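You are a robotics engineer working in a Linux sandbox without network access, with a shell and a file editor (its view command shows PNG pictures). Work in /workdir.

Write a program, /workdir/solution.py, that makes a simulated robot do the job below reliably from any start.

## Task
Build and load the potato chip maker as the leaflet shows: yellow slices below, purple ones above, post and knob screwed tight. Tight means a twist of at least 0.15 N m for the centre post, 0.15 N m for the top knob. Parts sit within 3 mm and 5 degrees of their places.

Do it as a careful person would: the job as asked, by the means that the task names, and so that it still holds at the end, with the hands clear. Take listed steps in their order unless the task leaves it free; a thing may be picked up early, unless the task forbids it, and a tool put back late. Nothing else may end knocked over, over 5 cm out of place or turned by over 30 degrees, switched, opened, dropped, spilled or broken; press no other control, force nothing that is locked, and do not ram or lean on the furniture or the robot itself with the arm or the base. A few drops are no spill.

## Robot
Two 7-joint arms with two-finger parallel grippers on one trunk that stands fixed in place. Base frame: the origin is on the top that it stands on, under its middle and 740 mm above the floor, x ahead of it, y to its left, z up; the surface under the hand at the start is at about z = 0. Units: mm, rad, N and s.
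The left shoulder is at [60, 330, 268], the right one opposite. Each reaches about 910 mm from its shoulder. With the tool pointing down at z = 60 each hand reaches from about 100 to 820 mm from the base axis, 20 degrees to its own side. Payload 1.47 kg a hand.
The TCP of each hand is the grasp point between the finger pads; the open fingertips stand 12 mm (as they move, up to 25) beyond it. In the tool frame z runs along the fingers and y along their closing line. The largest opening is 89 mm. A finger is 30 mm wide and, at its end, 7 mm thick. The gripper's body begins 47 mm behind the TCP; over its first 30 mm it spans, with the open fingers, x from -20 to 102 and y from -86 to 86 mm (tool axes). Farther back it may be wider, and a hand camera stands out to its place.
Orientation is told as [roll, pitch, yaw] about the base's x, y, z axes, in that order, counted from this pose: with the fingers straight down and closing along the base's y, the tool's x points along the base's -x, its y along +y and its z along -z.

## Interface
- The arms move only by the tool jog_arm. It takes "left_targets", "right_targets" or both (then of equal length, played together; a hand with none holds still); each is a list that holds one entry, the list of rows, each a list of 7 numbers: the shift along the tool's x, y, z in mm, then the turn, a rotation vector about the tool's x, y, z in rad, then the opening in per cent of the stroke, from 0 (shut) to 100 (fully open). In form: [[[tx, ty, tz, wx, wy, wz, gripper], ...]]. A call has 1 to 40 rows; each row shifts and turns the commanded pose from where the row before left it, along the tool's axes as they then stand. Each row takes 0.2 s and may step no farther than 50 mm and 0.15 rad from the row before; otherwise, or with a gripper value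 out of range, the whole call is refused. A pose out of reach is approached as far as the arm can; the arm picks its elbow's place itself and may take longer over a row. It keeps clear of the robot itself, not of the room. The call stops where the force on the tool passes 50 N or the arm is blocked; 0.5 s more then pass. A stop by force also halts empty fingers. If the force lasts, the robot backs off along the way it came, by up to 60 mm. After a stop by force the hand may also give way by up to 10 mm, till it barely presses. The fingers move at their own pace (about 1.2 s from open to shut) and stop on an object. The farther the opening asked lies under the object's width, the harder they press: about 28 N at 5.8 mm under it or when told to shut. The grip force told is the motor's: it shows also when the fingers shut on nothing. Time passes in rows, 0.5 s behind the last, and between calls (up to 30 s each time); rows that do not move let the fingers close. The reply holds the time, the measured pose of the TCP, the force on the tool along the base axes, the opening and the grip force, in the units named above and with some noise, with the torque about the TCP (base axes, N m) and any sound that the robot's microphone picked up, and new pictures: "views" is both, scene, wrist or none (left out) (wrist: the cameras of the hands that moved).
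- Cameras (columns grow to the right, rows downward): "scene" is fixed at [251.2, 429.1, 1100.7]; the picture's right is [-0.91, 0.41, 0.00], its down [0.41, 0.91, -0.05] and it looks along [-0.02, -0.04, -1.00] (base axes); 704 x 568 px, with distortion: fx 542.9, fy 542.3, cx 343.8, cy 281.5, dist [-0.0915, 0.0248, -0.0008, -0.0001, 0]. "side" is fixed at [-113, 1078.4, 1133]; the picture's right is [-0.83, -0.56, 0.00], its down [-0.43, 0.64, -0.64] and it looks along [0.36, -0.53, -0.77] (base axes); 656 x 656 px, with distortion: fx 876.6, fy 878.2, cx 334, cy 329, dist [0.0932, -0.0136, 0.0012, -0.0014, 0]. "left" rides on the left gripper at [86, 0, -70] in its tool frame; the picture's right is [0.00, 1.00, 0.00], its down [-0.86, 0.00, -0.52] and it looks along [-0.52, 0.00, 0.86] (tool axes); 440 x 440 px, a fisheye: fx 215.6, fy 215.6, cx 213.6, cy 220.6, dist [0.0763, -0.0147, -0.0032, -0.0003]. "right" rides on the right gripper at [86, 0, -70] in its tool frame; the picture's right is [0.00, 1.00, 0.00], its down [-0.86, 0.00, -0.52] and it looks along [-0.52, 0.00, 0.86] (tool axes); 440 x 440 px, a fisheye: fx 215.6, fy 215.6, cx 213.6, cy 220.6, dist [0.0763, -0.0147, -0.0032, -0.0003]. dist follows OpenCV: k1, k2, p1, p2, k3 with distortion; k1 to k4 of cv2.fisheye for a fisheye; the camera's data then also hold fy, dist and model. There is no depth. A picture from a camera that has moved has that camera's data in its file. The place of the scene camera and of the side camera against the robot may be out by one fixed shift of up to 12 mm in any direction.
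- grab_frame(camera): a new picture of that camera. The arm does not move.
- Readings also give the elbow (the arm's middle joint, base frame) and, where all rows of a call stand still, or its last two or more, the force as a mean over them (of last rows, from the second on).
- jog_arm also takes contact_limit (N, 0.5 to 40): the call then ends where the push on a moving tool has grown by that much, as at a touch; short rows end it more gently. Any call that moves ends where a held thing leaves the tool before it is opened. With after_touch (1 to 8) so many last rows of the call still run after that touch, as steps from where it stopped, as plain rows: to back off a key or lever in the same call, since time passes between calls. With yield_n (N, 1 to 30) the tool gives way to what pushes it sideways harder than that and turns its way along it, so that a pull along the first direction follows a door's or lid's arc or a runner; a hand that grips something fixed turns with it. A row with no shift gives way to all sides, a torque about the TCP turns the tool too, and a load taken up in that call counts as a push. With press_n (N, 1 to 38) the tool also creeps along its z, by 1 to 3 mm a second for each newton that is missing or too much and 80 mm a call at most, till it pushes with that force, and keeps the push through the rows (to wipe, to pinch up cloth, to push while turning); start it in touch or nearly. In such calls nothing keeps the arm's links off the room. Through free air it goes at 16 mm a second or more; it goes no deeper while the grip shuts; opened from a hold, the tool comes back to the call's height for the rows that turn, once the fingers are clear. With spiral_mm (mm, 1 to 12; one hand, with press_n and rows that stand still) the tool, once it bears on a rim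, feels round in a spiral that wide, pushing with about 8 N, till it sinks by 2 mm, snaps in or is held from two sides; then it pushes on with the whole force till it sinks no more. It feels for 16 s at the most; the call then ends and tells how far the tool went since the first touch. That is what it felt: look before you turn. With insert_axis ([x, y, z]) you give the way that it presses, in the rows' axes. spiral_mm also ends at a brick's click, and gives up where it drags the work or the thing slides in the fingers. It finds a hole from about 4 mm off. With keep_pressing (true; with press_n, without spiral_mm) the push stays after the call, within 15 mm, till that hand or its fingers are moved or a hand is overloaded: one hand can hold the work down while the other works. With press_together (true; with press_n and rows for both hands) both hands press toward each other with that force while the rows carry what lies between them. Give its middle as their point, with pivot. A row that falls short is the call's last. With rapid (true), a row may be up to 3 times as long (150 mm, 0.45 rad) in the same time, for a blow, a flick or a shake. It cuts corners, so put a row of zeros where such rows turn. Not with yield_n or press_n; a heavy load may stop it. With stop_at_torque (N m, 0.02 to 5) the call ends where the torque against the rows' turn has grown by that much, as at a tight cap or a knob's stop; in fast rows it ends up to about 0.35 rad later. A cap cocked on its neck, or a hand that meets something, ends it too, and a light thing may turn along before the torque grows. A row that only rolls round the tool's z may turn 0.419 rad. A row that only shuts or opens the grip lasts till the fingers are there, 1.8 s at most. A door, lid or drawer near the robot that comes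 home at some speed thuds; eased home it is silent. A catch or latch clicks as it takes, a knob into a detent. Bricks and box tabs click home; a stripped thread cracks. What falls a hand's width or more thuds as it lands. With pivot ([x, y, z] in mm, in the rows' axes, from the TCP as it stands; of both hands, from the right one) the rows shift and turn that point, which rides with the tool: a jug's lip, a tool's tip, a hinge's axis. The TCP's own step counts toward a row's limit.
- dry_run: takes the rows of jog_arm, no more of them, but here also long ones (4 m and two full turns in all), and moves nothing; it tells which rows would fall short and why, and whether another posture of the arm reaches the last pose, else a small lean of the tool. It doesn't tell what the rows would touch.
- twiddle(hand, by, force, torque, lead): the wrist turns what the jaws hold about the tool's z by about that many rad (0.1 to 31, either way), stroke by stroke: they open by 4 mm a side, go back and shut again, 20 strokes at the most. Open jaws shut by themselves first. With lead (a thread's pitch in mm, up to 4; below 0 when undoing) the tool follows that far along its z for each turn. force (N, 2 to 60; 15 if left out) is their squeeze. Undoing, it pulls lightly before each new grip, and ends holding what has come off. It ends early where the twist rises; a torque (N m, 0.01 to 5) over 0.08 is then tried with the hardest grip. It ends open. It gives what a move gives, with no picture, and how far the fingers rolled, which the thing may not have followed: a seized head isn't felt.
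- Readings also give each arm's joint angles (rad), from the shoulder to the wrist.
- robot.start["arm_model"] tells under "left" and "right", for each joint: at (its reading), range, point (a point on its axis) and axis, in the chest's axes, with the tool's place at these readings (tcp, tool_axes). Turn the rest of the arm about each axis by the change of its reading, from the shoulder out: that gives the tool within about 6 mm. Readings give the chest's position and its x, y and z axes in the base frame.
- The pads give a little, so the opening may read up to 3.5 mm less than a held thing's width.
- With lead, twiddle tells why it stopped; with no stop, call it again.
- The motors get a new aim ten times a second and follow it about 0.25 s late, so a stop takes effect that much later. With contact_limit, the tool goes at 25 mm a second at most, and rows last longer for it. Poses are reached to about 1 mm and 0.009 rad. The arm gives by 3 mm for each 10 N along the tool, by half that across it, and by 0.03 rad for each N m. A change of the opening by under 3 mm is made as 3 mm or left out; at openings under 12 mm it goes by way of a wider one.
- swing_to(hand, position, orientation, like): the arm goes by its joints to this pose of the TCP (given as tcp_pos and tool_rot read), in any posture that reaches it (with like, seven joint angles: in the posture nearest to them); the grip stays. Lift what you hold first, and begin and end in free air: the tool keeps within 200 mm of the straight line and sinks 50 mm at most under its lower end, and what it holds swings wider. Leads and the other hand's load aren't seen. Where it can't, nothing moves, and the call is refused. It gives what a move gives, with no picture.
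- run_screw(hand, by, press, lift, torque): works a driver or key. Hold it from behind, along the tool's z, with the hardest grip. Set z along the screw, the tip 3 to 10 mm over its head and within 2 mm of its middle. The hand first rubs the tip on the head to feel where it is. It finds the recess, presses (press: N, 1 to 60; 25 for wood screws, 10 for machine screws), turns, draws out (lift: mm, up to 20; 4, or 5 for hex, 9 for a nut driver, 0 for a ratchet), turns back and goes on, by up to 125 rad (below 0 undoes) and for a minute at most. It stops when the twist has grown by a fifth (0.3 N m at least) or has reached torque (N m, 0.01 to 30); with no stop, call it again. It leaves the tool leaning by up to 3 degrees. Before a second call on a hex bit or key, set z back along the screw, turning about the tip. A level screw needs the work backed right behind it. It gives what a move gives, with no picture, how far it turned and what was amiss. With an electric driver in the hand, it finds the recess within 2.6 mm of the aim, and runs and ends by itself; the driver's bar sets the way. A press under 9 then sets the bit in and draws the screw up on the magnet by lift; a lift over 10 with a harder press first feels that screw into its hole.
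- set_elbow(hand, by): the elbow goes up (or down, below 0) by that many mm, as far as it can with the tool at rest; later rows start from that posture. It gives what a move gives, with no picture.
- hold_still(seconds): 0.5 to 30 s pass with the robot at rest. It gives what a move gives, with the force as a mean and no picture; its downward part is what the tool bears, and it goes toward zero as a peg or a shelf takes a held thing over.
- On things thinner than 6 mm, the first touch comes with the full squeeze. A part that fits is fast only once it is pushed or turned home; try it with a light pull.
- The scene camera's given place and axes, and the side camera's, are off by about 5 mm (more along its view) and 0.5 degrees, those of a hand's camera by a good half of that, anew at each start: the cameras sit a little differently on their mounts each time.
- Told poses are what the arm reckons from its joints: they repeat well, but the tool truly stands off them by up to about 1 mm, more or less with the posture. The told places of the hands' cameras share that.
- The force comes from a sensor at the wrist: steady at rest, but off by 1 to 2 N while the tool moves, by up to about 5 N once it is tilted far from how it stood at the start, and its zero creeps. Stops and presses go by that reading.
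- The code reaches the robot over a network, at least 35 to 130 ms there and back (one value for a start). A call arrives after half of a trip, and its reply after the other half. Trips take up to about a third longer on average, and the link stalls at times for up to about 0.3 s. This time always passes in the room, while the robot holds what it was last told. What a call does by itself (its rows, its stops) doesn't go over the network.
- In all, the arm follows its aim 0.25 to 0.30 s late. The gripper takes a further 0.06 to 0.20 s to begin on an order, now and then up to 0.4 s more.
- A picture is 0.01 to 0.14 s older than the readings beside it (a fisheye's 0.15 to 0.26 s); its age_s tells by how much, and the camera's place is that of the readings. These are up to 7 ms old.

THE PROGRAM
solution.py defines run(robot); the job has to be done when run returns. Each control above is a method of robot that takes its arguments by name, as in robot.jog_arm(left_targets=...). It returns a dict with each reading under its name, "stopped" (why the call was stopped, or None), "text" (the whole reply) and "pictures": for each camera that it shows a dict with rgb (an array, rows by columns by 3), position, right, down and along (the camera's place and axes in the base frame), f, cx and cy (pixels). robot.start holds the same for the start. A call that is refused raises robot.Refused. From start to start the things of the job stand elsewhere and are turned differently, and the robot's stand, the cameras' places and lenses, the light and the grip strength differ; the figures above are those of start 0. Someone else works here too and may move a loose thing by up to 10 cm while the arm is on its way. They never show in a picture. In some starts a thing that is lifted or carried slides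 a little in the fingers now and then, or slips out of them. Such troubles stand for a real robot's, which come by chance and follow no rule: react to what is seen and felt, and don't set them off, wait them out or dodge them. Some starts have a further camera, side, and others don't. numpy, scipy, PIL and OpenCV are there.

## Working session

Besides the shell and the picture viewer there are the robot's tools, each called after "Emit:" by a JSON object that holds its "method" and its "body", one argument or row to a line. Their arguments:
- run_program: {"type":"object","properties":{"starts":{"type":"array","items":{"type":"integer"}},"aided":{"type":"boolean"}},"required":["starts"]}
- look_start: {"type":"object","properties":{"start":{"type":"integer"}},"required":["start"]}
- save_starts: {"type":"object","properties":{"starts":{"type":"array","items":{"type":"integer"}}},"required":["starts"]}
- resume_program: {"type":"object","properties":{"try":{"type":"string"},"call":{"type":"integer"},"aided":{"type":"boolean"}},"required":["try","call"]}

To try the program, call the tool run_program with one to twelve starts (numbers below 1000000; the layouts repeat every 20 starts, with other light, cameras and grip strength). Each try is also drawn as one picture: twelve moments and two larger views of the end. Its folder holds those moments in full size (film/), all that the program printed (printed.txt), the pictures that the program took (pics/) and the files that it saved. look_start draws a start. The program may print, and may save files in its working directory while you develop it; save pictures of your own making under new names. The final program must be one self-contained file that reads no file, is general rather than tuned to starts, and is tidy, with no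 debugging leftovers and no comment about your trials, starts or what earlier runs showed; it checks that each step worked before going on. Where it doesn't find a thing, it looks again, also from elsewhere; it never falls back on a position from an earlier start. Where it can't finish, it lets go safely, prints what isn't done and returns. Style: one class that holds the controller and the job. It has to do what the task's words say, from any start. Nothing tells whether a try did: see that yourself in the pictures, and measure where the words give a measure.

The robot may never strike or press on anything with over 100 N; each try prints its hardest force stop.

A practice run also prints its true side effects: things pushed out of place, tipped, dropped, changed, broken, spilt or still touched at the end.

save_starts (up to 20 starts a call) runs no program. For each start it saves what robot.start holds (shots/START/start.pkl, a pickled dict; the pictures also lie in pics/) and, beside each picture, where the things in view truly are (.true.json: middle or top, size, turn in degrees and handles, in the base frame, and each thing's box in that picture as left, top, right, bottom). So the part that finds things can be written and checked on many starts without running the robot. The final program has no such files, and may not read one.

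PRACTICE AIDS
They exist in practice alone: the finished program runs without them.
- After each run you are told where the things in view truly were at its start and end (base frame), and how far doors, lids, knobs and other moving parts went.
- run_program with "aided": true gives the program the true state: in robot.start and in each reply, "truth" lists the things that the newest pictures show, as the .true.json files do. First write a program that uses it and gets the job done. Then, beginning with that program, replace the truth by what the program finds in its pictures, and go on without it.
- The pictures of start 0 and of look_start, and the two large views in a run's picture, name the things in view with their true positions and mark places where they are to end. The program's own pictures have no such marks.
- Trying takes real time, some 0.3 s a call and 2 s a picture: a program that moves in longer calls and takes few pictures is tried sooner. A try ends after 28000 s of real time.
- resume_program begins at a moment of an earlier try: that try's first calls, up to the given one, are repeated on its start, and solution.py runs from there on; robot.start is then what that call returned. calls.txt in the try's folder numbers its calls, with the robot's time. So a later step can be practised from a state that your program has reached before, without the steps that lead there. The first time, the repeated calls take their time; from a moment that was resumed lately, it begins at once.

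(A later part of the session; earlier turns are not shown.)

```bash
cd /workdir; sed -n 1,520p solution.py
```

```text
"""Builds and loads the potato chip maker in the order of its leaflet.

Ring onto the dish's stud, six yellow slices, centre post, second ring, knob, six
purple slices. Things are located by fitting their outlines to the hand cameras'
pictures, and each camera is calibrated on the fingers that it sees. A pose is a
pair (position, rotation matrix) in the base frame. Units: mm, rad, N and N m.
"""
import itertools
from collections import Counter, namedtuple
from contextlib import suppress
from functools import partial
from types import SimpleNamespace

import cv2
import numpy as np
from scipy.spatial.transform import Rotation

# The parts. Heights count from a part's foot; a slice's pose is that of its middle.
DISH_R, DISH_RIM, DISH_FLOOR = 95.0, 19.7, 10.0
STUD_R, STUD_H = 4.0, 31.0
RING_R, PLATE_H, HUB_R, HUB_H, BORE_R = 76.0, 3.0, 15.0, 18.0, 4.5
SLOT_AT, SLOT_H, DRAIN_AT, DRAIN_R = 50.0, 16.0, 55.0, 3.8
POST_R, POST_H, KNOB_R, KNOB_H = 13.3, 58.0, 13.8, 27.0
SLICE_R, SLICE_T = 22.0, 3.0
RACK_HALF, RACK_H, RACK_SLICE_Z = (78.7, 133.0), 18.5, 28.0
COLOURS = ("yellow", "purple")
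SIXTH = np.pi / 3

# The robot.
HANDS = ("left", "right")
OTHER = {"left": "right", "right": "left"}
SHOULDER = {"left": np.array([60.0, 330.0, 268.0]), "right": np.array([60.0, -330.0, 268.0])}
STROKE, FINGER_HALF = 88.8, 15.0
PADS = np.array([0.0, 0.0, 15.0])
CAMERA = np.array([100.0, 0.0, -70.0])
PALM = [(x, y, -60) for x in (-20, 40, 102) for y in (-86, 0, 86)]
UP = np.array([0.0, 0.0, 1.0])
DOWN = np.diag([-1.0, 1.0, -1.0])


def name_of(kind):
    return kind + " slice" * (kind in COLOURS)


# ---------------------------------------------------------------- geometry

def wrap(angle, period=2 * np.pi):
    return (angle + period / 2) % period - period / 2


def heading(angle):
    return np.stack([np.cos(angle), np.sin(angle), np.zeros_like(angle)], -1)


def bearing(vector):
    return float(np.arctan2(vector[1], vector[0]))


def flat(vector):
    """The level length of a vector."""
    return float(np.hypot(vector[0], vector[1]))


def unit(vector):
    return vector / np.linalg.norm(vector, axis=-1, keepdims=True)


def at_height(point, z):
    return np.array([point[0], point[1], z], float)


def turned(rotvec):
    return Rotation.from_rotvec(rotvec).as_matrix()


def turn_between(first, second):
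    """The rotation vector, in the first one's axes, that leads to the second."""
    return Rotation.from_matrix(first.T @ second).as_rotvec()


def slant(axis):
    """The angle between a direction and the vertical."""
    return float(np.arctan2(flat(axis), axis[2]))


def compose(first, second):
    return first[0] + first[1] @ second[0], first[1] @ second[1]


def invert(pose):
    return -pose[1].T @ pose[0], pose[1].T


def apply(pose, points):
    return pose[0] + np.asarray(points, float) @ pose[1].T


def raised(pose, by):
    return pose[0] + by * UP, pose[1]


def backed(pose, by):
    """A tool pose drawn back along its fingers."""
    return pose[0] - by * pose[1][:, 2], pose[1]


def upright(point, yaw=0.0):
    return np.asarray(point, float), turned(yaw * UP)


def spun(pose, by):
    """A pose turned about its own z."""
    return pose[0], pose[1] @ turned(by * UP)


def tool_axes(yaw, lean=0.0):
    """Fingers down with the camera looking along yaw; lean raises the camera's side."""
    return Rotation.from_euler("ZY", [yaw, lean]).as_matrix() @ DOWN


def closing_along(across, lean=0.0):
    """Fingers as nearly down as goes when they close along a direction, then leant."""
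    ahead = unit(np.cross(UP, across))
    return np.array([ahead, across, np.cross(ahead, across)]).T @ turned([0, lean, 0])


def tip_length(width):
    """How far the fingertips stand beyond the TCP at this opening."""
    return float(np.sqrt(54.7 ** 2 - (35 - (STROKE - width) / 2) ** 2) - 29.4)


def joint_angles(model, chest, poses):
    """An arm's elbow-up joint angles for tool poses; NaN for those out of its reach."""
    at, axes, points = (np.array(model[key], float) for key in ("at", "axis", "point"))
    targets, rotations = (np.array(column) for column in zip(*poses))
    out = targets - chest - points[0]
    azimuth = np.arctan2(out[:, 1], out[:, 0])
    roll = wrap(np.arctan2(rotations[:, 1, 0], rotations[:, 0, 0]) - azimuth)
    angles = np.tile([0, 0, 0, 2.2, 0, 0.9, 0], (len(poses), 1))
    angles[:, 0], angles[:, 6] = azimuth * axes[0, 2], -roll * axes[0, 2]
    for _ in range(40):
        frame, origin, lines = np.tile(np.eye(3), (len(poses), 1, 1)), np.tile(chest, (len(poses), 1)), []
        for joint in range(7):
            axis, point = frame @ axes[joint], frame @ points[joint] + origin
            frame = turned(axis * (angles[:, [joint]] - at[joint])) @ frame
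            origin = point - frame @ points[joint]
            lines.append((axis * (joint != 2), point))
        tcp = frame @ np.array(model["tcp"]) + origin
        turns = Rotation.from_matrix(rotations @ np.array(model["tool_axes"]) @ frame.swapaxes(1, 2)).as_rotvec()
        miss = np.hstack([(targets - tcp) / 200, turns])
        slopes = np.stack([np.hstack([np.cross(axis, tcp - point) / 200, axis]) for axis, point in lines], 1)
        steps = np.linalg.solve(slopes @ slopes.swapaxes(1, 2) + 0.003 * np.eye(7), slopes @ miss[..., None])[..., 0]
        angles += steps / np.maximum(1, np.abs(steps).max(1, keepdims=True) / 0.25)
    return np.where(np.abs(miss).max(1, keepdims=True) < 0.005, angles, np.nan)


# ---------------------------------------------------------------- cameras

def told_pose(picture):
    axes = np.array([picture["right"], picture["down"], picture["along"]], float).T
    return np.array(picture["position"], float), Rotation.from_matrix(axes).as_matrix()


def make_view(picture, pose):
    """A picture with its camera's pose and, per pixel, how much of each tint it has."""
    rgb = cv2.GaussianBlur(np.asarray(picture["rgb"], np.float32), (0, 0), 0.7)
    r, g, b = np.moveaxis(rgb, 2, 0)
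    total = r + g + b + 30
    tints = {"blue": np.minimum((b - r) / total, 0.08),
             "teal": (g - r - np.maximum(b - g, 0)) / total,
             "purple": (np.minimum(r, b) - g) / total,
             "yellow": (np.minimum(r, g) - b) / total,
             "dark": -0.2 * np.log(total)}
    green = (2 * g - r - b) / total  # wood is yellowish too, but less green than a slice
    tints["lemon"] = np.minimum(tints["yellow"], 1.4 * (green - np.median(green[total > total.mean()])))
    view = SimpleNamespace(
        rgb=rgb, tints=tints, pose=pose, fisheye=picture.get("model") == "fisheye",
        focal=np.array([picture["f"], picture.get("fy", picture["f"])], float),
        centre=np.array([picture["cx"], picture["cy"]], float),
        dist=np.append(picture.get("dist", []), np.zeros(5))[:5],
        free=np.zeros(total.shape, np.uint8))
    view.free[3:-3, 3:-3] = 1
    if view.fisheye:
        rows, columns = np.indices(total.shape)
        view.free[np.hypot(columns - view.centre[0], rows - view.centre[1]) > 1.14 * view.focal[0]] = 0
    return view


def project(view, points):
    local = (np.asarray(points, float) - view.pose[0]) @ view.pose[1]
    k = view.dist
    if view.fisheye:
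        radius = np.hypot(local[..., 0], local[..., 1]) + 1e-9
        angle = np.arctan2(radius, local[..., 2])
        square = np.minimum(angle, 1.5) ** 2
        scale = angle * (1 + square * (k[0] + square * (k[1] + square * (k[2] + square * k[3])))) / radius
    else:
        depth = np.maximum(local[..., 2], 1.0)
        square = np.minimum((local[..., 0] ** 2 + local[..., 1] ** 2) / depth ** 2, 1.5)
        scale = (1 + square * (k[0] + square * (k[1] + square * k[4]))) / depth
    return local[..., :2] * scale[..., None] * view.focal + view.centre


def sample(image, pixels):
    """The image's values at a table of pixel positions; zero outside it."""
    pixels = np.ascontiguousarray(pixels, np.float32)
    return cv2.remap(image, pixels, None, cv2.INTER_LINEAR)


def in_sight(view, points):
    return sample(view.free, project(view, points)[None])[0] > 0


def tinted(view, tint):
    """How surely each pixel has a tint, from 0 to 1."""
    return np.clip(view.tints[tint] / 0.05 - 0.5, 0, 1) * view.free


def paint(view, mask, points, value):
    """Fills the picture of a convex body into a mask."""
    pixels = np.clip(project(view, points), -2000, 2000)
    hull = cv2.convexHull(np.round(pixels * 8).astype(np.int32))
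    cv2.fillConvexPoly(mask, hull, value, shift=3)


def hide_hand(view, tool, width):
    """Marks the pixels that the camera's own gripper covers."""
    inner, tip = width / 2, tip_length(width) - 1
    finger = [(x, inner + y, z) for x in (-16, 16) for y in (-0.7, 8.5) for z in (tip, -50)]
    knuckle = [(x, inner + y, z) for x in (-13, 13) for y in (0, 16) for z in (tip - 14, -50)]
    links = [(x, y, z) for x in (-19, 19)
             for y, z in ((inner, tip - 36), (inner + 20, tip - 34), (inner + 62, -45), (max(inner - 12, 0), -55))]
    for side in (1, -1):
        for body in (finger, knuckle, links):
            paint(view, view.free, apply(tool, np.array(body) * [1, side, 1]), 0)
    for y in range(-90, 90, 15):
        paint(view, view.free, apply(tool, [(38, y + dy, z) for dy in (0, 15) for z in (-50, -80)]), 0)


def level_map(view, centre, half, step):
    """A level grid of points round a centre, and where the picture shows them."""
    ticks = np.arange(-half, half + step / 2, step)
    points = centre + np.stack([*np.meshgrid(ticks, ticks), np.zeros((len(ticks),) * 2)], -1)
    return points, project(view, points)


# ---------------------------------------------------------------- outlines
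# An outline is a list of curves (points, tangents, tint) in the thing's own frame, as
# seen from an eye. The inside lies left of the tangent and has more of the tint.

def circle(centre, radius, count):
    angles = np.arange(count) * 2 * np.pi / count
    return np.asarray(centre, float) + radius * heading(angles), heading(angles + np.pi / 2)


def line(start, end, count):
    along = np.subtract(end, start) / np.linalg.norm(np.subtract(end, start))
    return np.linspace(start, end, count), np.tile(along, (count, 1))


def cylinder(radius, low, high):
    return np.vstack([circle([0, 0, z], radius, 48)[0] for z in (low, high)])


def sheet(half_x, half_y, z):
    """Points all over a level rectangle."""
    ticks = [np.linspace(-half, half, int(half / 1.5)) for half in (half_x, half_y)]
    return np.array([(x, y, z) for x, y in itertools.product(*ticks)])


def swollen(body, by):
    return np.vstack([body + by * step for step in (*np.eye(3), *-np.eye(3))])


def silhouette(body, eye, spacing=1.5):
    """The rim of a convex body, given by its corners."""
    ahead = body.mean(0) - eye
    across = np.cross(ahead, np.eye(3)[np.argmin(np.abs(ahead))])
    basis = np.array([across, np.cross(across, ahead), ahead])
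    local = (body - eye) @ (basis / np.linalg.norm(basis, axis=1, keepdims=True)).T
    order = cv2.convexHull((1000 * local[:, :2] / local[:, 2:]).astype(np.float32), returnPoints=False)[:, 0]
    corners = body[np.append(order, order[0])]
    sides = np.diff(corners, axis=0)
    lengths = np.linalg.norm(sides, axis=1)
    ends = np.cumsum(lengths)
    marks = np.arange(spacing / 2, ends[-1], spacing)
    index = np.searchsorted(ends, marks)
    tangents = sides[index] / lengths[index, None]
    return corners[index + 1] - tangents * (ends[index] - marks)[:, None], tangents


def facing(curve, eye):
    """For a level curve: how far its outer side faces the eye, from -1 to 1."""
    sight = eye - curve[0]
    return (np.cross(curve[1], UP) * sight).sum(1) / np.linalg.norm(sight, axis=1)


def part_of(curve, keep, tint=None):
    return curve[0][keep], curve[1][keep], tint


RACK_BODY = np.array([[x * RACK_HALF[0], y * RACK_HALF[1], z]
                      for z in (0, RACK_H) for x, y in ((1, 1), (-1, 1), (-1, -1), (1, -1))])
RACK_SLOTS = [upright([x, 44.0 * (k - 2.5), RACK_SLICE_Z]) for x in (-40, 40) for k in range(6)]
RING_SLOTS = [upright(SLOT_AT * heading(k * SIXTH) + (PLATE_H + SLICE_R) * UP, k * SIXTH) for k in range(6)]


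def placed(outline, pose):
    """The outline of a thing that has a pose within another's frame."""
    return lambda eye: [(apply(pose, points), tangents @ pose[1].T, tint)
                        for points, tangents, tint in outline(apply(invert(pose), eye))]


def finger_outline(_eye):
    inner = STROKE / 2
    edges = [line([15, inner + 3, 10], [15, inner + 6, 10], 6),
             line([15, inner + 7.45, 8], [15, inner + 7.45, -2], 10),
             line([-10, inner, 10.25], [10, inner, 10.25], 14),
             line([-14.4, inner, -18], [-14.4, inner, 5], 14)]
    mirror = np.array([1, -1, 1])
    return [(p, -t, "dark") for p, t in edges] + [(p * mirror, t * mirror, "dark") for p, t in edges]


def dish_outline(eye, covers=()):
    """The dish's rim, without what ring-wide things hide at the heights in covers."""
    rim = circle([0, 0, DISH_RIM], DISH_R + 0.15, 160)
    keep = np.ones(160, bool)
    for z in covers:
        crossing = rim[0] + (eye - rim[0]) * (z - DISH_RIM) / (eye[2] - DISH_RIM)
        keep &= np.hypot(crossing[:, 0], crossing[:, 1]) > RING_R + 3
    return [part_of(rim, keep, "blue")]


def slit_outline(eye, top):
    """The dark mouth of an empty slot, if the eye looks into it."""
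    sides = (1, -1) if abs(eye[1]) < 0.45 * (eye[2] - top) else ()
    return [(*line([17 * side, 1.9 * side, top], [-17 * side, 1.9 * side, top], 12), "dark") for side in sides]


def spokes_outline(eye, filled=(), colour=None):
    """What shows how a ring is turned: its drain holes, its empty slots and its slices."""
    curves = []
    for k, slot in enumerate(RING_SLOTS):
        drain = circle(DRAIN_AT * heading((k + 0.5) * SIXTH) + PLATE_H * UP, DRAIN_R, 14)
        curves.append(part_of(drain, facing(drain, eye) > -0.15))
        curves += placed(slotted_outline(colour) if k in filled else partial(slit_outline, top=-12.5), slot)(eye)
    return curves


def ring_outline(eye, filled=(), colour=None, hub=True):
    rim = circle([0, 0, PLATE_H], RING_R, 150)
    curves = [part_of(rim, facing(rim, eye) < 0.15),
              part_of((rim[0] - PLATE_H * UP, rim[1]), facing(rim, eye) >= 0.15)]
    return curves + [(*circle([0, 0, HUB_H], HUB_R, 40), None)] * hub + spokes_outline(eye, filled, colour)


def rack_outline(eye, stock=()):
    """The rack's rim and, where its stock is known, its slices and empty slots."""
    curves = [(*silhouette(RACK_BODY, eye, 5.0), "blue")]
    for k, slot in enumerate(RACK_SLOTS if stock else []):
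        curves += placed(slotted_outline(stock[k]) if k in stock else partial(slit_outline, top=-10.0), slot)(eye)
    return curves


SLICE_BODY = cylinder(SLICE_R, -SLICE_T / 2, SLICE_T / 2)[:, [0, 2, 1]]
SOLIDS = {"post": ("teal", [cylinder(POST_R, 0.4, POST_H - 0.4), cylinder(STUD_R, POST_H, POST_H + STUD_H - 1.5)]),
          "knob": ("teal", [cylinder(KNOB_R, 0.4, KNOB_H - 0.4)]),
          "yellow": ("lemon", [SLICE_BODY]),
          "purple": ("purple", [SLICE_BODY])}


def solid_outline(kind):
    tint, bodies = SOLIDS[kind]

    def outline(eye):
        rims = [silhouette(body, eye) for body in bodies]
        sights = [(points - eye) / np.linalg.norm(points - eye, axis=1, keepdims=True) for points, _ in rims]
        keeps = [np.abs((sight * tangents).sum(1)) < 0.96 for sight, (_, tangents) in zip(sights, rims)]
        for sight, keep in zip(sights[1:], keeps[1:]):
            keep &= (sight @ np.cross(sights[0], rims[0][1]).T).max(1) > 0.004
        return [part_of(rim, keep, tint) for rim, keep in zip(rims, keeps)]

    return outline


def slotted_outline(colour):
    """The part of a slice that stands out of its slot."""
    def outline(eye):
        rim = silhouette(SLICE_BODY, eye, 2.5)
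        return [part_of(rim, rim[0][:, 2] > -6, colour)]

    return outline


# ---------------------------------------------------------------- fitting

def nearest_edges(view, pixels, normals, tint, reach):
    """How far along each normal the likeliest edge lies, and whether there is one."""
    steps = np.arange(-reach - 2, reach + 2.1, 0.5)
    probes = pixels[:, None] + steps[None, :, None] * normals[:, None]
    colours = sample(view.rgb, probes)
    slope = np.linalg.norm(colours[:, 4:-2] - colours[:, 2:-4], axis=2)
    worth = np.sqrt(slope / (colours[:, 3:-3].sum(2) + 60))
    if tint:
        amount = sample(view.tints[tint], probes)
        drop = amount[:, :-6] - amount[:, 6:]
        worth *= np.clip(drop / np.maximum(0.8 * drop.max(1, keepdims=True), 0.06), 0, 1)
    worth *= sample(view.free, probes)[:, 3:-3]
    before, here, after = slope[:, :-2], slope[:, 1:-1], slope[:, 2:]
    worth = worth[:, 1:-1] * (here >= before) * (here > after)
    steps = steps[4:-4]
    best = np.arange(len(pixels)), np.argmax(worth * np.exp(-0.5 * (steps / reach) ** 2), 1)
    bend = np.minimum(before[best] - 2 * here[best] + after[best], -1e-6)
    return steps[best[1]] + 0.25 * (before[best] - after[best]) / bend, worth[best] > 0.1


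def match_edges(view, outline, pose, reach):
    """The outline's points in sight, each with its normal and the edge found for it."""
    matches, total = [], 0
    for points, tangents, tint in outline(apply(invert(pose), view.pose[0])):
        total += len(points)
        if len(points) == 0 or not (seen := in_sight(view, apply(pose, points))).any():
            continue
        pixels = project(view, apply(pose, points[seen]))
        along = project(view, apply(pose, points[seen] + 0.01 * tangents[seen])) - pixels
        normals = along[:, ::-1] * [-1, 1] / (np.linalg.norm(along, axis=1, keepdims=True) + 1e-12)
        offsets, found = nearest_edges(view, pixels, normals, tint, reach)
        matches.append((points[seen], normals, pixels + (offsets * found)[:, None] * normals, found))
    return [np.concatenate(column) for column in zip(*matches)], total


def fit(views, outline, pose, spread, reaches=(6, 4, 2.5, 2)):
    """Moves a pose until its outline lies on the pictures' edges.

    spread is how unsure the pose is, along and about its own axes. The result holds
    the pose, the share of the outline in sight, and the share of that which matches.
    """
    spread = np.asarray(spread, float)
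    change = np.zeros(6)

    def moved(by):
        return compose(pose, (by[:3] * spread[:3], turned(by[3:] * spread[3:])))

    def misses(by):
        return np.concatenate([((project(view, apply(moved(by), points)) - edges) * normals).sum(1)
                               for view, points, normals, edges, _ in matches])

    for reach in reaches:
        results = [match_edges(view, outline, moved(change), reach) for view in views]
        matches = [(view, *match) for view, (match, _) in zip(views, results) if match]
        if not matches:
            return SimpleNamespace(pose=pose, seen=0.0, match=0.0)
        found = np.concatenate([match[-1] for match in matches])
        miss = misses(change)
        slopes = np.stack([(misses(change + nudge) - miss) / 1e-3 for nudge in 1e-3 * np.eye(6)], 1)
        for softness in (1.0, 0.5, 0.3, 0.25):
            weighted = slopes.T * found / (1 + (miss / (softness * reach)) ** 2)
            change = change - np.linalg.solve(weighted @ slopes + 2 * np.eye(6), weighted @ miss + 2 * change)
            miss = misses(change)
    return SimpleNamespace(pose=moved(change), seen=len(found) / sum(total for _, total in results),
                           match=float(np.mean(found & (np.abs(miss) < 1.0))))


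def fit_fingers(view, tool):
    """Where the open fingers truly stand in a hand camera's picture."""
    points, tangents = (np.vstack(column) for column in list(zip(*finger_outline(None)))[:2])
    along = project(view, apply(tool, points + 0.01 * tangents)) - project(view, apply(tool, points))
    normals = along[:, ::-1] * [-1, 1] / np.linalg.norm(along, axis=1, keepdims=True)
    shifts = np.mgrid[-9:10, -9:10, -20:21:2].reshape(3, -1).T @ view.pose[1].T
    pixels = project(view, apply(tool, points) + shifts[:, None])
    contrast = sample(view.tints["dark"], pixels - 2 * normals) - sample(view.tints["dark"], pixels + 2 * normals)
    shift = shifts[np.argmax(np.minimum(contrast, 0.15).sum(1))]
    return fit([view], finger_outline, (tool[0] + shift, tool[1]), [5, 5, 5, 0.008, 0.008, 0.008], (3, 2, 2))


def best(fits):
    return max(fits, key=lambda one: one.match)


def best_first(fits, seen, match):
    """The good enough fits in the order of their merit, one for each place."""
    fits = sorted((one for one in fits if one.seen > seen and one.match > match),
                  key=lambda one: -one.match - 0.1 * one.seen)
    return [one for k, one in enumerate(fits) if all(flat(one.pose[0] - other.pose[0]) > 25 for other in fits[:k])]


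def peaks(score, points, count, apart):
    """The points with the highest scores that lie some cells apart."""
    score, found = score.copy(), []
    for _ in range(count):
        row, column = np.unravel_index(np.argmax(score), score.shape)
        found.append(points[row, column])
        cv2.circle(score, (int(column), int(row)), apart, -1e9, -1)
    return found


def circle_votes(view, image, centre, half, step, radius, soft):
    """How well a level circle fits the image's edges at each place round a centre."""
    points, pixels = level_map(view, centre, half + RING_R + 20, step)
    top = cv2.GaussianBlur(sample(image, pixels), (0, 0), 0.9)
    slope = cv2.Sobel(top, -1, 1, 0) + 1j * cv2.Sobel(top, -1, 0, 1)
    slope *= cv2.erode(sample(view.free, pixels), np.ones((5, 5)))
    field = slope ** 2 / (np.abs(slope) ** 2 + soft ** 2)
    size = int(radius / step) + 3
    y, x = np.mgrid[-size:size + 1, -size:size + 1]
    kernel = np.exp(-0.5 * ((np.hypot(x, y) - radius / step) / 0.8) ** 2 + 2j * np.arctan2(y, x))
    kernel /= np.abs(kernel).sum()
    votes = sum(cv2.filter2D(part(field).astype(np.float32), -1, part(kernel).astype(np.float32),
                             borderType=cv2.BORDER_CONSTANT) for part in (np.real, np.imag))
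    return np.where(np.abs(points - centre).max(2) <= half, votes, -1).astype(np.float32), points


def find_dish(view, outline, near, half):
    votes, points = circle_votes(view, view.tints["blue"], at_height(near, DISH_RIM), half, 3.0, DISH_R, 0.15)
    fits = [fit([view], outline, upright(at_height(point, 0)), [9, 9, 1, 0, 0, 0], (8, 4, 2.5, 2))
            for point in peaks(votes, points, 3, 4)]
    return best_first(fits, 0.25, 0.5)


def slot_bearing(view, foot):
```

```bash
cd /workdir; wc -l solution.py; sed -n 520,1020p solution.py
```

```text
1517 solution.py
def slot_bearing(view, foot):
    """The direction of a level ring's slots, from the edges that run outward."""
    angles = np.radians(np.arange(360.0))
    pixels = project(view, foot + (SLOT_H - 3) * UP + np.arange(32, 69, 2.0)[:, None, None] * heading(angles))
    dark = sample(view.tints["dark"], pixels)
    free = cv2.erode(sample(view.free, pixels), np.ones((1, 5)))
    edges = np.minimum(np.abs(np.roll(dark, 1, 1) - np.roll(dark, -1, 1)), 0.04) * free
    profile = edges.reshape(-1, 60).sum(0) / (free.reshape(-1, 60).sum(0) + 1e-6)
    return float(np.angle((profile * np.exp(6j * angles[:60])).sum()) / 6)


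def find_rings(views, near, half, tilt=0.0):
    """The rings with their foot about as high as near, level within about tilt; the best match first."""
    votes = 0
    for radius, height, weight in ((RING_R, PLATE_H - 1, 1.0), (HUB_R, HUB_H, 0.6), (BORE_R, HUB_H, 0.3)):
        more, points = circle_votes(views[0], views[0].tints["dark"], near + height * UP, half, 2.0, radius, 0.04)
        votes = votes + weight * more
    rings, spread = [], [4, 4, 1 + 40 * tilt, tilt, tilt, 0.06]
    for point in peaks(votes, points, 6, 3):
        foot = at_height(point, near[2])
        yaw = slot_bearing(views[0], foot)
        reaches = (10, 8, 6, 4, 3, 2) if tilt else (4, 3, 2, 2)
        rings.append(best(fit(views, ring_outline, upright(foot, yaw + off), spread, reaches)
                          for off in (-0.06, 0, 0.06)))
    return best_first(rings, 0.4, 0.66)


def fit_ring(view, pose, spread, hub=True, **slices):
    """Fits a ring that is about at a pose, however it has turned on its axis."""
    whole, spokes = partial(ring_outline, hub=hub, **slices), partial(spokes_outline, **slices)
    pose = fit([view], whole, pose, spread, (8, 5, 3, 2)).pose
    turns = [fit([view], spokes, spun(pose, turn), [0, 0, 0, 0, 0, 0.05], (3, 2))
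             for turn in wrap(np.arange(15) * SIXTH / 15, SIXTH)]
    if best(turns).match > turns[0].match + 0.12:
        pose = best(turns).pose
    return fit([view], whole, pose, spread, (3, 2, 2))


def find_standing(view, kind, near, half):
    """The post or the knob, standing with its foot about as high as near."""
    radius, height = (POST_R, POST_H) if kind == "post" else (KNOB_R, KNOB_H)
    teal, score = tinted(view, "teal"), 0
    for z in np.linspace(0, height, 4):
        points, pixels = level_map(view, near + z * UP, half, 2.0)
        score = score + cv2.GaussianBlur(sample(teal, pixels), (0, 0), radius / 4) / 4
    if score.max() < 0.4:
        return []
    fits = [fit([view], solid_outline(kind), upright(at_height(point, near[2])), [6, 6, 0.3, 0, 0, 0], (8, 4, 2.5, 2))
            for point in peaks(score, points, 3, 30)]
    return best_first(fits, 0.5, 0.8)


def overlap(view, mask, body):
    """The area that a body's picture shares with a mask, and the area of both together close by."""
    inside = np.zeros_like(view.free)
    paint(view, inside, body, 1)
    inside *= view.free
    return np.array([(inside * mask).sum(), (np.maximum(inside, mask) * cv2.dilate(inside, np.ones((11, 11)))).sum()])


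def find_fallen(views, kind, near, half):
    """A slice, post or knob in any pose, from views of it from several sides."""
    tint, bodies = SOLIDS[kind]
    masks = [tinted(view, tint) for view in views]
    blobs = [np.sqrt(cv2.GaussianBlur(mask, (0, 0), 6)) for mask in masks]
    scores, levels = [], []
    for z in range(2, 135, 4):
        maps = [level_map(view, at_height(near, z), half, 3.0) for view in views]
        scores.append(np.mean([sample(blob, pixels) for blob, (_, pixels) in zip(blobs, maps)], 0))
        levels.append(maps[0][0])
    points = np.take_along_axis(np.array(levels), np.argmax(scores, 0)[None, ..., None], 0)[0]
    if kind in ("post", "knob"):
        spread, attitudes = [6, 6, 6, 0.2, 0.2, 0], [(0, 0)] + [(yaw, 90) for yaw in range(0, 360, 15)]
    else:
        spread = [6, 6, 6, 0.3, 0, 0.3]
        attitudes = [(0, 90)] + [(yaw, tip) for tip in (62, 35, 10) for yaw in range(tip, 360 + tip, 45)]
    outline, fits = solid_outline(kind), []
    for point in peaks(np.max(scores, 0), points, 5, 8):
        starts = [(point - axes @ bodies[0].mean(0), axes)
                  for axes in Rotation.from_euler("ZX", attitudes, degrees=True).as_matrix()]
        rough = best(fit(views, outline, start, spread, (8, 5, 3)) for start in starts)
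        one = fit(views, outline, rough.pose, spread, (4, 3, 2))
        shared, joint = sum(overlap(view, mask, apply(one.pose, bodies[0])) for view, mask in zip(views, masks))
        one.match = (one.match + 2 * shared / (joint + 1)) / 3
        fits.append(one)
    fits = best_first(fits, 0.3, 0.43)
    if kind == "knob":
        for one in fits:
            flipped = compose(one.pose, (KNOB_H * UP, DOWN))
            one.pose = max(one.pose, flipped, key=lambda pose: sum(bore_shown(view, pose) for view in views))
    return fits


def bore_shown(view, foot):
    """Above zero if an end of the knob shows a bore, below zero if it is plain, zero if it is hidden."""
    if unit(apply(invert(foot), view.pose[0]))[2] > -0.2 or not in_sight(view, [foot[0]])[0]:
        return 0.0
    inner, outer = sample(view.tints["dark"], project(view, apply(foot, [circle(0, r, 12)[0] for r in (2, 9)])))
    return float(inner.mean() - np.median(outer)) - 0.03


def find_rack(view, near, half):
    step, orders = 5.0, ((1, 0), (0, 1))
    points, pixels = level_map(view, at_height(near, RACK_H), half + 160, step)
    free = cv2.erode(sample(view.free, pixels).astype(np.float32), np.ones((5, 5)))
    top = cv2.GaussianBlur(sample(np.minimum(view.tints["blue"], 0.03), pixels), (0, 0), 1.0)
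    slopes = [np.clip(cv2.Sobel(top, -1, *order), -0.3, 0.3) * free for order in orders]
    guesses = []
    for yaw in np.radians(np.arange(0, 180, 4.0)):
        shape, corners = np.zeros((71, 71), np.float32), apply(upright([0, 0, 0], yaw), RACK_BODY[:4])[:, :2]
        cv2.fillConvexPoly(shape, np.round((corners / step + 35) * 8).astype(np.int32), 1, shift=3)
        score = sum(cv2.filter2D(slope, -1, cv2.Sobel(shape, -1, *order), borderType=cv2.BORDER_CONSTANT)
                    for slope, order in zip(slopes, orders))
        score[np.abs(points - near)[..., :2].max(2) > half] = 0
        guesses.append((float(score.max()), upright(at_height(peaks(score, points, 1, 1)[0], 0), yaw)))
    guesses.sort(key=lambda guess: -guess[0])
    fits = [fit([view], rack_outline, pose, [8, 8, 1, 0, 0, 0.06], (9, 5, 3, 2)) for _, pose in guesses[:3]]
    return best_first(fits, 0.5, 0.7)


def held_middle(view, tool, middle, colour):
    """Where the middle of a slice is that shows edge-on between the fingers, and may have slid down."""
    sights = middle - np.arange(-1.5, 12, 0.25)[:, None] * UP - view.pose[0]
    half = np.arcsin(SLICE_R / np.linalg.norm(sights, axis=1))
    score = 0
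    for side, tint in ((1, colour), (-1, "dark")):
        rays = [Rotation.from_rotvec(np.outer(side * (half + out), tool[1][:, 1])).apply(sights)
                for out in (-0.006, 0.006)]
        inside, outside = sample(view.tints[tint], project(view, view.pose[0] + np.array(rays)))
        score = score + inside - outside
    return view.pose[0] + sights[np.argmax(score)]


def slices_in(view, rack):
    """The colours of the slices that seem to stand in the rack, by their slots' numbers."""
    ground = project(view, apply(rack, line([0, -110, RACK_H], [0, 110, RACK_H], 23)[0]))[None]
    spots = np.array([[[x, y, z] for x in (-10, -5, 0, 5, 10) for z in (-2, 3, 8)] for y in (-2, -1, 0, 1, 2)])
    stock = {}
    for k, slot in enumerate(RACK_SLOTS):
        pixels = project(view, apply(compose(rack, slot), spots))
        more = {tint: np.median(sample(view.tints[tint], pixels), 1).max() - np.median(sample(view.tints[tint], ground))
                for tint in COLOURS}
        if max(more.values()) > 0.03 and sample(view.free, pixels).mean() > 0.5:
            stock[k] = max(more, key=more.get)
    return stock


def slice_lean(view, slot, colour):
    """How far the slice in a ring's slot leans, seen edge-on; None if there is none."""
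    leans = np.radians(np.arange(-11, 11.1, 0.5))
    arc = np.radians(np.arange(-35, 16, 5))
    crest = SLICE_R * np.stack([np.sin(arc), 0 * arc, np.cos(arc)], 1)
    points = crest + np.multiply.outer(np.outer(leans, crest[:, 2] + 19), [0, 1, 0])
    at = {y: sample(view.tints[colour], project(view, apply(slot, points + [0, y, 0]))) for y in (0, -4, 4, -9, 9)}
    score = np.median(at[0] - np.maximum.reduce([np.minimum(at[-4], at[4]), at[-9], at[9]]), 1)
    strong = leans[score > 0.6 * score.max()]
    return float(strong.min() + strong.max()) / 2 if score.max() > 0.035 else None


# ---------------------------------------------------------------- the job

RING_Z = (DISH_FLOOR, DISH_FLOOR + HUB_H + POST_H)
SEAT_Z = {"post": RING_Z[0] + HUB_H, "knob": RING_Z[1] + HUB_H}
PITCH = {"post": 3.0, "knob": 1.25}
THREAD = {"post": 9.0, "knob": 7.5}
TIGHT = 0.22
KNOB_DRAG = 0.05  # how far the knob takes the upper ring along as it is tightened

TRAVEL_Z = 200.0
MEETING = np.array([380.0, 180.0, 310.0])
HOME = {"left": (np.array([270.0, 330.0, 250.0]), tool_axes(-np.pi / 2)),
        "right": (np.array([440.0, -330.0, 270.0]), tool_axes(np.pi / 2))}
TUCKED = {hand: (np.array([270.0, SHOULDER[hand][1], 280.0]), HOME[hand][1]) for hand in HANDS}
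LOOKOUTS = np.arange(-480.0, 481, 160)  # along the worktop, from the dish
ALL_ROUND = np.arange(12) * SIXTH / 2
NUDGES = [np.zeros(3), *(1.3 * heading(np.array([0, 3, 1, 4, 2, 5]) * SIXTH)), *(2.5 * heading(ALL_ROUND[1::2]))]

# How things are held from above. The fingertips go beyond the height "at" of the thing,
# where there is room for that; leans (degrees) are tried where an upright tool cannot reach.
Grip = namedtuple("Grip", "width opening at beyond room hover turns leans")
LEANS = (0, -7, 7, -14, 14, -20, 20)
SLICE_GRIP = Grip(SLICE_T, 18.0, 0.0, -4.0, 7.0, 45.0, (0, np.pi), (0, -10, 10, -20, 20, 30, 40))
GRIPS = {"ring": Grip(2 * HUB_R, 34.5, 13.0, 5.0, 7.5, 50.0, ALL_ROUND[1::2], LEANS),
         "post": Grip(2 * POST_R, 46.0, 45.0, 12.0, 12.0, 80.0, ALL_ROUND, LEANS),
         "knob": Grip(2 * KNOB_R, 44.0, 15.0, 11.0, 11.0, 50.0, ALL_ROUND, LEANS),
         "yellow": SLICE_GRIP, "purple": SLICE_GRIP}


def grasps(kind, pose, leans=None):
    """The tool poses in which the fingers hold a thing by its top."""
    grip, found = GRIPS[kind], []
    for lean in np.radians(leans or grip.leans):
        beyond = min(grip.beyond, (grip.room - FINGER_HALF * abs(np.sin(lean))) / np.cos(lean))
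        for turn in grip.turns:
            axes = tool_axes(turn, lean)
            found.append(compose(pose, (grip.at * UP + (beyond - tip_length(grip.width)) * axes[:, 2], axes)))
    return found


def fallen_grasps(kind, pose):
    """Ways to pick up a fallen thing: its pose with z to its free side, the tool's pose, the width gripped."""
    def posed(across, free):
        return pose[0], np.array([across, np.cross(free, across), free]).T

    found, leans = [], (0, -0.25, 0.25)
    if kind not in COLOURS:
        spot, width = apply(pose, {"post": 12.0, "knob": -5.0}[kind] * UP), GRIPS[kind].width
        across = unit(np.cross(UP, pose[1][:, 2]))
        thing = posed(np.cross(across, pose[1][:, 2]), pose[1][:, 2])
        return [(thing, backed((spot, closing_along(across, lean)), tip_length(width) - 4), width) for lean in leans]
    normal = pose[1][:, 1]
    if abs(normal[2]) < 0.6:
        level = unit(np.cross(normal, UP))
        thing = posed(level, np.cross(level, normal))
        found += [(thing, tool, SLICE_T) for tool in grasps(kind, thing)]
    for yaw in bearing(normal) + np.arange(24) * SIXTH / 4:
        across = unit(np.cross(normal, np.cross(heading(yaw), normal)) + 1e-6 * UP)
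        for axes in (closing_along(across, lean) for lean in leans if abs(across[2]) < 0.2):
            free = np.cross(across, normal)
            thing = posed(across, free * np.copysign(1, free @ axes @ [-0.2, 0, 1]))
            tools = [compose((pose[0], axes), upright([x, 0, -tip_length(2 * SLICE_R)])) for x in (0, -5, 5, -9, 9)]
            found += [(thing, tool, 2 * SLICE_R) for tool in tools]
    return found


def in_the_way(tool, opening, points):
    """How many of some points the gripper would meet on its way to a pose."""
    x, y, z = apply(invert(tool), points).T
    behind, aside = tip_length(opening) - z, np.abs(y) - opening / 2
    thickness = np.interp(behind, [12, 14, 34, 60], [8, 16, 20, 62])
    fingers = (np.abs(x) < FINGER_HALF + 1) & (behind > 0) & (aside > -3) & (aside < thickness)
    return np.count_nonzero(fingers | (z < -45) & (np.abs(x - 41) < 66) & (np.abs(y) < 90))


class ChipMaker:
    """The controller of both arms, and the job. A step that does not work raises RuntimeError."""

    def __init__(self, robot):
        self.robot = robot
        self.state = robot.start
        self.opening = {hand: STROKE for hand in HANDS}
        self.mount = {}                 # each hand camera's pose on its tool
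        self.barred = {hand: [] for hand in HANDS}  # the postures that a swing did not get to
        self.parked = set()
        self.held = None
        self.known = {}                 # the poses of the things that were seen
        self.lost = {}                  # where things went missing
        self.stock = {}                 # the colours in the rack's slots
        self.rings = []                 # how the rings on the dish are turned
        self.filled = [set(), set()]    # the filled slots of the lower and the upper ring
        self.gaps = {}                  # how far the post and the knob have still to go on their threads
        self.failures = Counter()       # those of the present step, by the number of slices in place

    @property
    def tries(self):
        """How often the present step has failed at the point where it now is."""
        return self.failures[sum(map(len, self.filled))]

    # ------------------------------------------------------------ moving

    def tool(self, hand):
        turn = Rotation.from_euler("xyz", self.state[hand + "_tool_rot"]).as_matrix()
        return np.array(self.state[hand + "_tcp_pos"], float), turn @ DOWN

    def width(self, hand):
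        return float(self.state[hand + "_width"])

    def jog(self, hand, steps, views="none", **options):
        """Plays rows of six numbers; tells why they were stopped, if they were."""
        rows = [[*map(float, step), min(100.0, 100 * float(self.opening[hand]) / STROKE)] for step in steps]
        for first in range(0, len(rows), 40):
            self.state = self.robot.jog_arm(**{hand + "_targets": [rows[first:first + 40]]}, views=views, **options)
            if self.state["stopped"]:
                break
        self.check_hold()
        return self.state["stopped"]

    def steps(self, hand, pose, stride):
        """The rows that lead straight to a pose."""
        position, axes = self.tool(hand)
        shift, turn = pose[0] - position, turn_between(axes, pose[1])
        count = int(max(np.linalg.norm(shift) / stride, np.linalg.norm(turn) / 0.145)) + 1
        return [[*shift @ axes @ turned(turn * k / count) / count, *turn / count] for k in range(count)]

    def move(self, hand, pose, stride=45.0):
        """Moves straight through free air."""
        if stopped := self.jog(hand, self.steps(hand, pose, stride)):
            raise RuntimeError(stopped)
        if np.linalg.norm(self.tool(hand)[0] - pose[0]) > 12:
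            raise RuntimeError(f"the {hand} arm fell short")

    def settle(self, hand, pose):
        """Goes to a pose, and again while the pads stand off it, above all sideways."""
        for _ in range(4):
            here = self.tool(hand)
            miss = (apply(here, PADS) - apply(pose, PADS)) @ pose[1] / [0.5, 0.4, 1.0]
            if np.linalg.norm(miss) < 1 and np.linalg.norm(turn_between(here[1], pose[1])) < 0.012:
                return
            self.move(hand, pose, 20.0)

    def feel(self, hand, pose, force, stride=4.0):
        """Goes gently to a pose; tells how far above it the tool came to rest."""
        self.jog(hand, self.steps(hand, pose, stride), contact_limit=force)
        return float(self.tool(hand)[0][2] - pose[0][2])

    def lower(self, hand, pose, force, stride):
        """Like feel, but goes on straight down as long as a touch proves to be a mere graze."""
        left = self.feel(hand, pose, force, stride)
        sunk = np.inf
        while left > 2 and sunk > 1:
            sunk = left - self.feel(hand, (at_height(self.tool(hand)[0], pose[0][2]), pose[1]), force, 1.0)
            left -= sunk
        return left

    def rise(self, hand, by):
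        self.move(hand, raised(self.tool(hand), by), 15.0)

    def set_fingers(self, hand, opening):
        self.opening[hand] = opening
        self.jog(hand, np.zeros((2, 6)))

    def postures(self, hand, poses):
        return joint_angles(self.robot.start["arm_model"][hand], np.array(self.state["chest position"], float), poses)

    def swing(self, hand, pose):
        """Goes by the joints, so that the arm arrives with its elbow up."""
        posture = self.postures(hand, [pose])[0]
        if np.isnan(posture).any():
            raise RuntimeError(f"the {hand} arm cannot reach")
        try:
            self.state = self.robot.swing_to(hand=hand, position=pose[0].tolist(), like=posture.tolist(),
                                             orientation=Rotation.from_matrix(pose[1] @ DOWN).as_euler("xyz").tolist())
            trouble = self.state["stopped"]
        except self.robot.Refused as refusal:
            trouble = str(refusal)
        self.check_hold()
        if trouble:
            self.barred[hand].append(posture)
            raise RuntimeError(trouble)

    def travel(self, hand, goal):
        """Lifts, swings across above everything on the worktop, and lowers."""
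        start = self.tool(hand)
        if flat(goal[0] - start[0]) > 15 or np.linalg.norm(turn_between(start[1], goal[1])) > 0.2:
            if start[0][2] < TRAVEL_Z - 5:
                self.move(hand, (at_height(start[0], TRAVEL_Z), start[1]))
            self.swing(hand, (at_height(goal[0], max(goal[0][2], TRAVEL_Z)), goal[1]))
        if np.linalg.norm(goal[0] - self.tool(hand)[0]) > 3:
            self.move(hand, goal)

    def park(self, hand):
        """Draws an arm back from under the shelf, and lifts it out of the other one's way."""
        if hand not in self.parked:
            self.travel(hand, HOME[hand])
            self.swing(hand, TUCKED[hand])
            self.parked.add(hand)
            self.swing(hand, raised(TUCKED[hand], 250))

    def unpark(self, hand):
        if hand in self.parked:
            self.swing(hand, TUCKED[hand])
            self.swing(hand, HOME[hand])
            self.parked.discard(hand)

    def go(self, hand, goal):
        """Takes a hand to a pose, with the other arm out of the way."""
        self.park(OTHER[hand])
        self.unpark(hand)
        self.travel(hand, goal)

    def elbow_room(self, hand, postures):
        """How far the elbow stays from the wall, which is beside the right shoulder if the work is far to the left."""
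        if hand == "left":
            return np.full(len(postures), np.inf)
        wall = 150 + (max(240 - self.known["dish"][0][1], 0) if "dish" in self.known else 0)
        turn, behind = postures[:, 0], -298 * np.sin(postures[:, 1] + 0.18)
        return wall - 45 - 85 * np.cos(turn) - behind * np.sin(turn)

    def strain(self, hand, poses):
        """How awkward each tool pose is for an arm; infinite where it is out of reach or has no room."""
        def clearance(points, arm):
            return np.array([min(map(flat, apply(pose, points) - SHOULDER[arm])) for pose in poses])

        above = [(at_height(position, max(position[2], TRAVEL_Z)), axes) for position, axes in poses]
        low, high = np.split(self.postures(hand, [*poses, *above]), 2)
        lean = np.array([slant(-axes[:, 2]) for _, axes in poses])
        own, other, room = clearance(PALM, hand), clearance([PADS, CAMERA], OTHER[hand]), self.elbow_room(hand, high)
        excess = [5 * (low[:, 3] - 3.0), 2 * (1.3 - high[:, 3]), (85 - own) / 5, (280 - other) / 50, (30 - room) / 10]
        excess += [12 * (np.abs(high - posture).max(1) < 0.3) for posture in self.barred[hand]]
        limits = [other > 150, room > 10, low[:, 3] < 3.11, high[:, 3] > 0.8, low[:, 5] > 0.2, np.abs(low[:, 6]) < 2.85]
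        return np.where(np.all(limits, 0), 6 * lean + 0.2 * low[:, 6] ** 2 + np.maximum(excess, 0).sum(0), np.inf)

    def easiest(self, poses, hands=HANDS, extra=lambda hand: 0):
        """The hand, and the number of the tool pose, with the least strain and extra cost."""
        costs = np.array([self.strain(hand, poses) + extra(hand) for hand in hands])
        if not np.isfinite(costs.min()):
            raise RuntimeError("the place is out of reach")
        which, index = np.unravel_index(np.argmin(costs), costs.shape)
        return hands[which], index

    # ------------------------------------------------------------ seeing

    def picture(self, hand):
        self.jog(hand, np.zeros((1, 6)), views="wrist")
        return self.state["pictures"][hand]

    def calibrate(self, hand):
        """Finds from the open fingers where the camera sits on the hand."""
        if self.tries:
            self.travel(hand, (HOME[hand][0], tool_axes(np.pi / 2 - self.tries * np.pi / 5)))
        picture = self.picture(hand)
        told = told_pose(picture)
        fingers = fit_fingers(make_view(picture, told), self.tool(hand))
        if fingers.match < 0.85 - 0.1 * self.tries:
            raise RuntimeError(f"the {hand} camera does not show its fingers well")
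        self.mount[hand] = compose(invert(fingers.pose), told)

    def look(self, hand):
        picture, tool = self.picture(hand), self.tool(hand)
        view = make_view(picture, compose(tool, self.mount[hand]))
        hide_hand(view, tool, self.width(hand))
        return view

    def overlook(self, point, ahead, hands=HANDS):
        """A view from a point, or from so far ahead of it; at 75 the camera is straight above it."""
        poses = [(point + ahead * heading(yaw), tool_axes(yaw)) for yaw in ALL_ROUND + 0.2 * self.tries]
        hand, index = self.easiest(poses, hands, lambda one: 0.7 * (one in self.parked))
        self.opening[hand] = STROKE
        self.go(hand, poses[index])
        return self.look(hand)

    def outline(self, kind):
        if kind == "rack":
            return partial(rack_outline, stock=self.stock)
        if kind == "dish":
            return partial(dish_outline, covers=RING_Z[1:len(self.rings)])
        return ring_outline if kind == "ring" else solid_outline(kind)

    def detect(self, view, kind, near, half):
        """The things of a kind that stand on their own in a square round a point."""
        if kind == "dish":
            return find_dish(view, self.outline(kind), near, half)
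        if kind == "rack":
            return find_rack(view, near, half)
        near = at_height(near, 3.0)
        fits = find_rings([view], near, half) if kind == "ring" else find_standing(view, kind, near, half)
        return [one for one in fits if "dish" in self.known and flat(one.pose[0] - self.known["dish"][0]) > DISH_R]

    def search(self, kind):
        """Looks over the worktop, from one place after another, until the thing is seen."""
        middle = 140 if kind == "dish" else self.place("dish")[0][1]
        first = middle + {"dish": 0, "rack": 300}.get(kind, -450)
        for y in sorted(middle + LOOKOUTS + 15 * self.tries, key=lambda y: abs(y - first)):
            lookouts = [(np.array([340.0, y, 240.0]), tool_axes(yaw)) for yaw in (np.pi, np.pi / 2, -np.pi / 2)]
            try:
                hand, index = self.easiest(lookouts, (self.held.hand,) if self.held else HANDS,
                                           lambda one: np.array([0, 3, 3]) + (one in self.parked))
            except RuntimeError:
                continue
            if not self.held:
                self.opening[hand] = STROKE
            self.go(hand, lookouts[index])
            view = self.look(hand)
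            for other in ("dish", "rack", "ring", "post", "knob"):
                if other not in self.known and (fits := self.detect(view, other, np.array([330.0, y, 0]), 340)):
                    self.known[other] = fits[0].pose
            if kind in self.known:
                return
        self.lost[kind] = np.array([330.0, first, 0])
        raise RuntimeError(f"the {kind} is nowhere to be seen")

    def place(self, kind):
            self.search(kind)
        return self.known[kind]

    def confirm(self, views, kind):
        """Refines a thing's pose; tells whether it still stands where it was thought to."""
        before = self.known.pop(kind)
        if kind in ("dish", "rack"):
            before = at_height(before[0], 0), before[1]
        spread = {"dish": [0.3, 0, 0, 0], "rack": [0.7, 0, 0, 0.03], "ring": [2, 0.004, 0.004, 0.04]}
        seen = fit(views, self.outline(kind), before, [4, 4, *spread.get(kind, [2, 0, 0, 0])], (8, 5, 3, 2))
        if seen.seen < 0.2 or seen.match < (0.5 if kind == "rack" else 0.6):
            fits = self.detect(views[-1], kind, before[0], 130)
            if not fits:
                raise RuntimeError(f"the {kind} is not where it was")
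            seen = min(fits, key=lambda one: flat(one.pose[0] - before[0]))
            if kind == "rack" and seen.pose[1][:, 0] @ before[1][:, 0] < 0:
                seen.pose = spun(seen.pose, np.pi)
        self.known[kind] = seen.pose
        return flat(seen.pose[0] - before[0]) < 8 and np.linalg.norm(turn_between(before[1], seen.pose[1])) < 0.1

    def on_axis(self, height, yaw=0.0):
        """An upright pose on the dish's axis."""
        return upright(at_height(self.place("dish")[0], height), yaw)

    def slot(self, tier, k):
        return compose(self.on_axis(RING_Z[tier], self.rings[tier]), RING_SLOTS[k])

    def see_ring(self, view):
```

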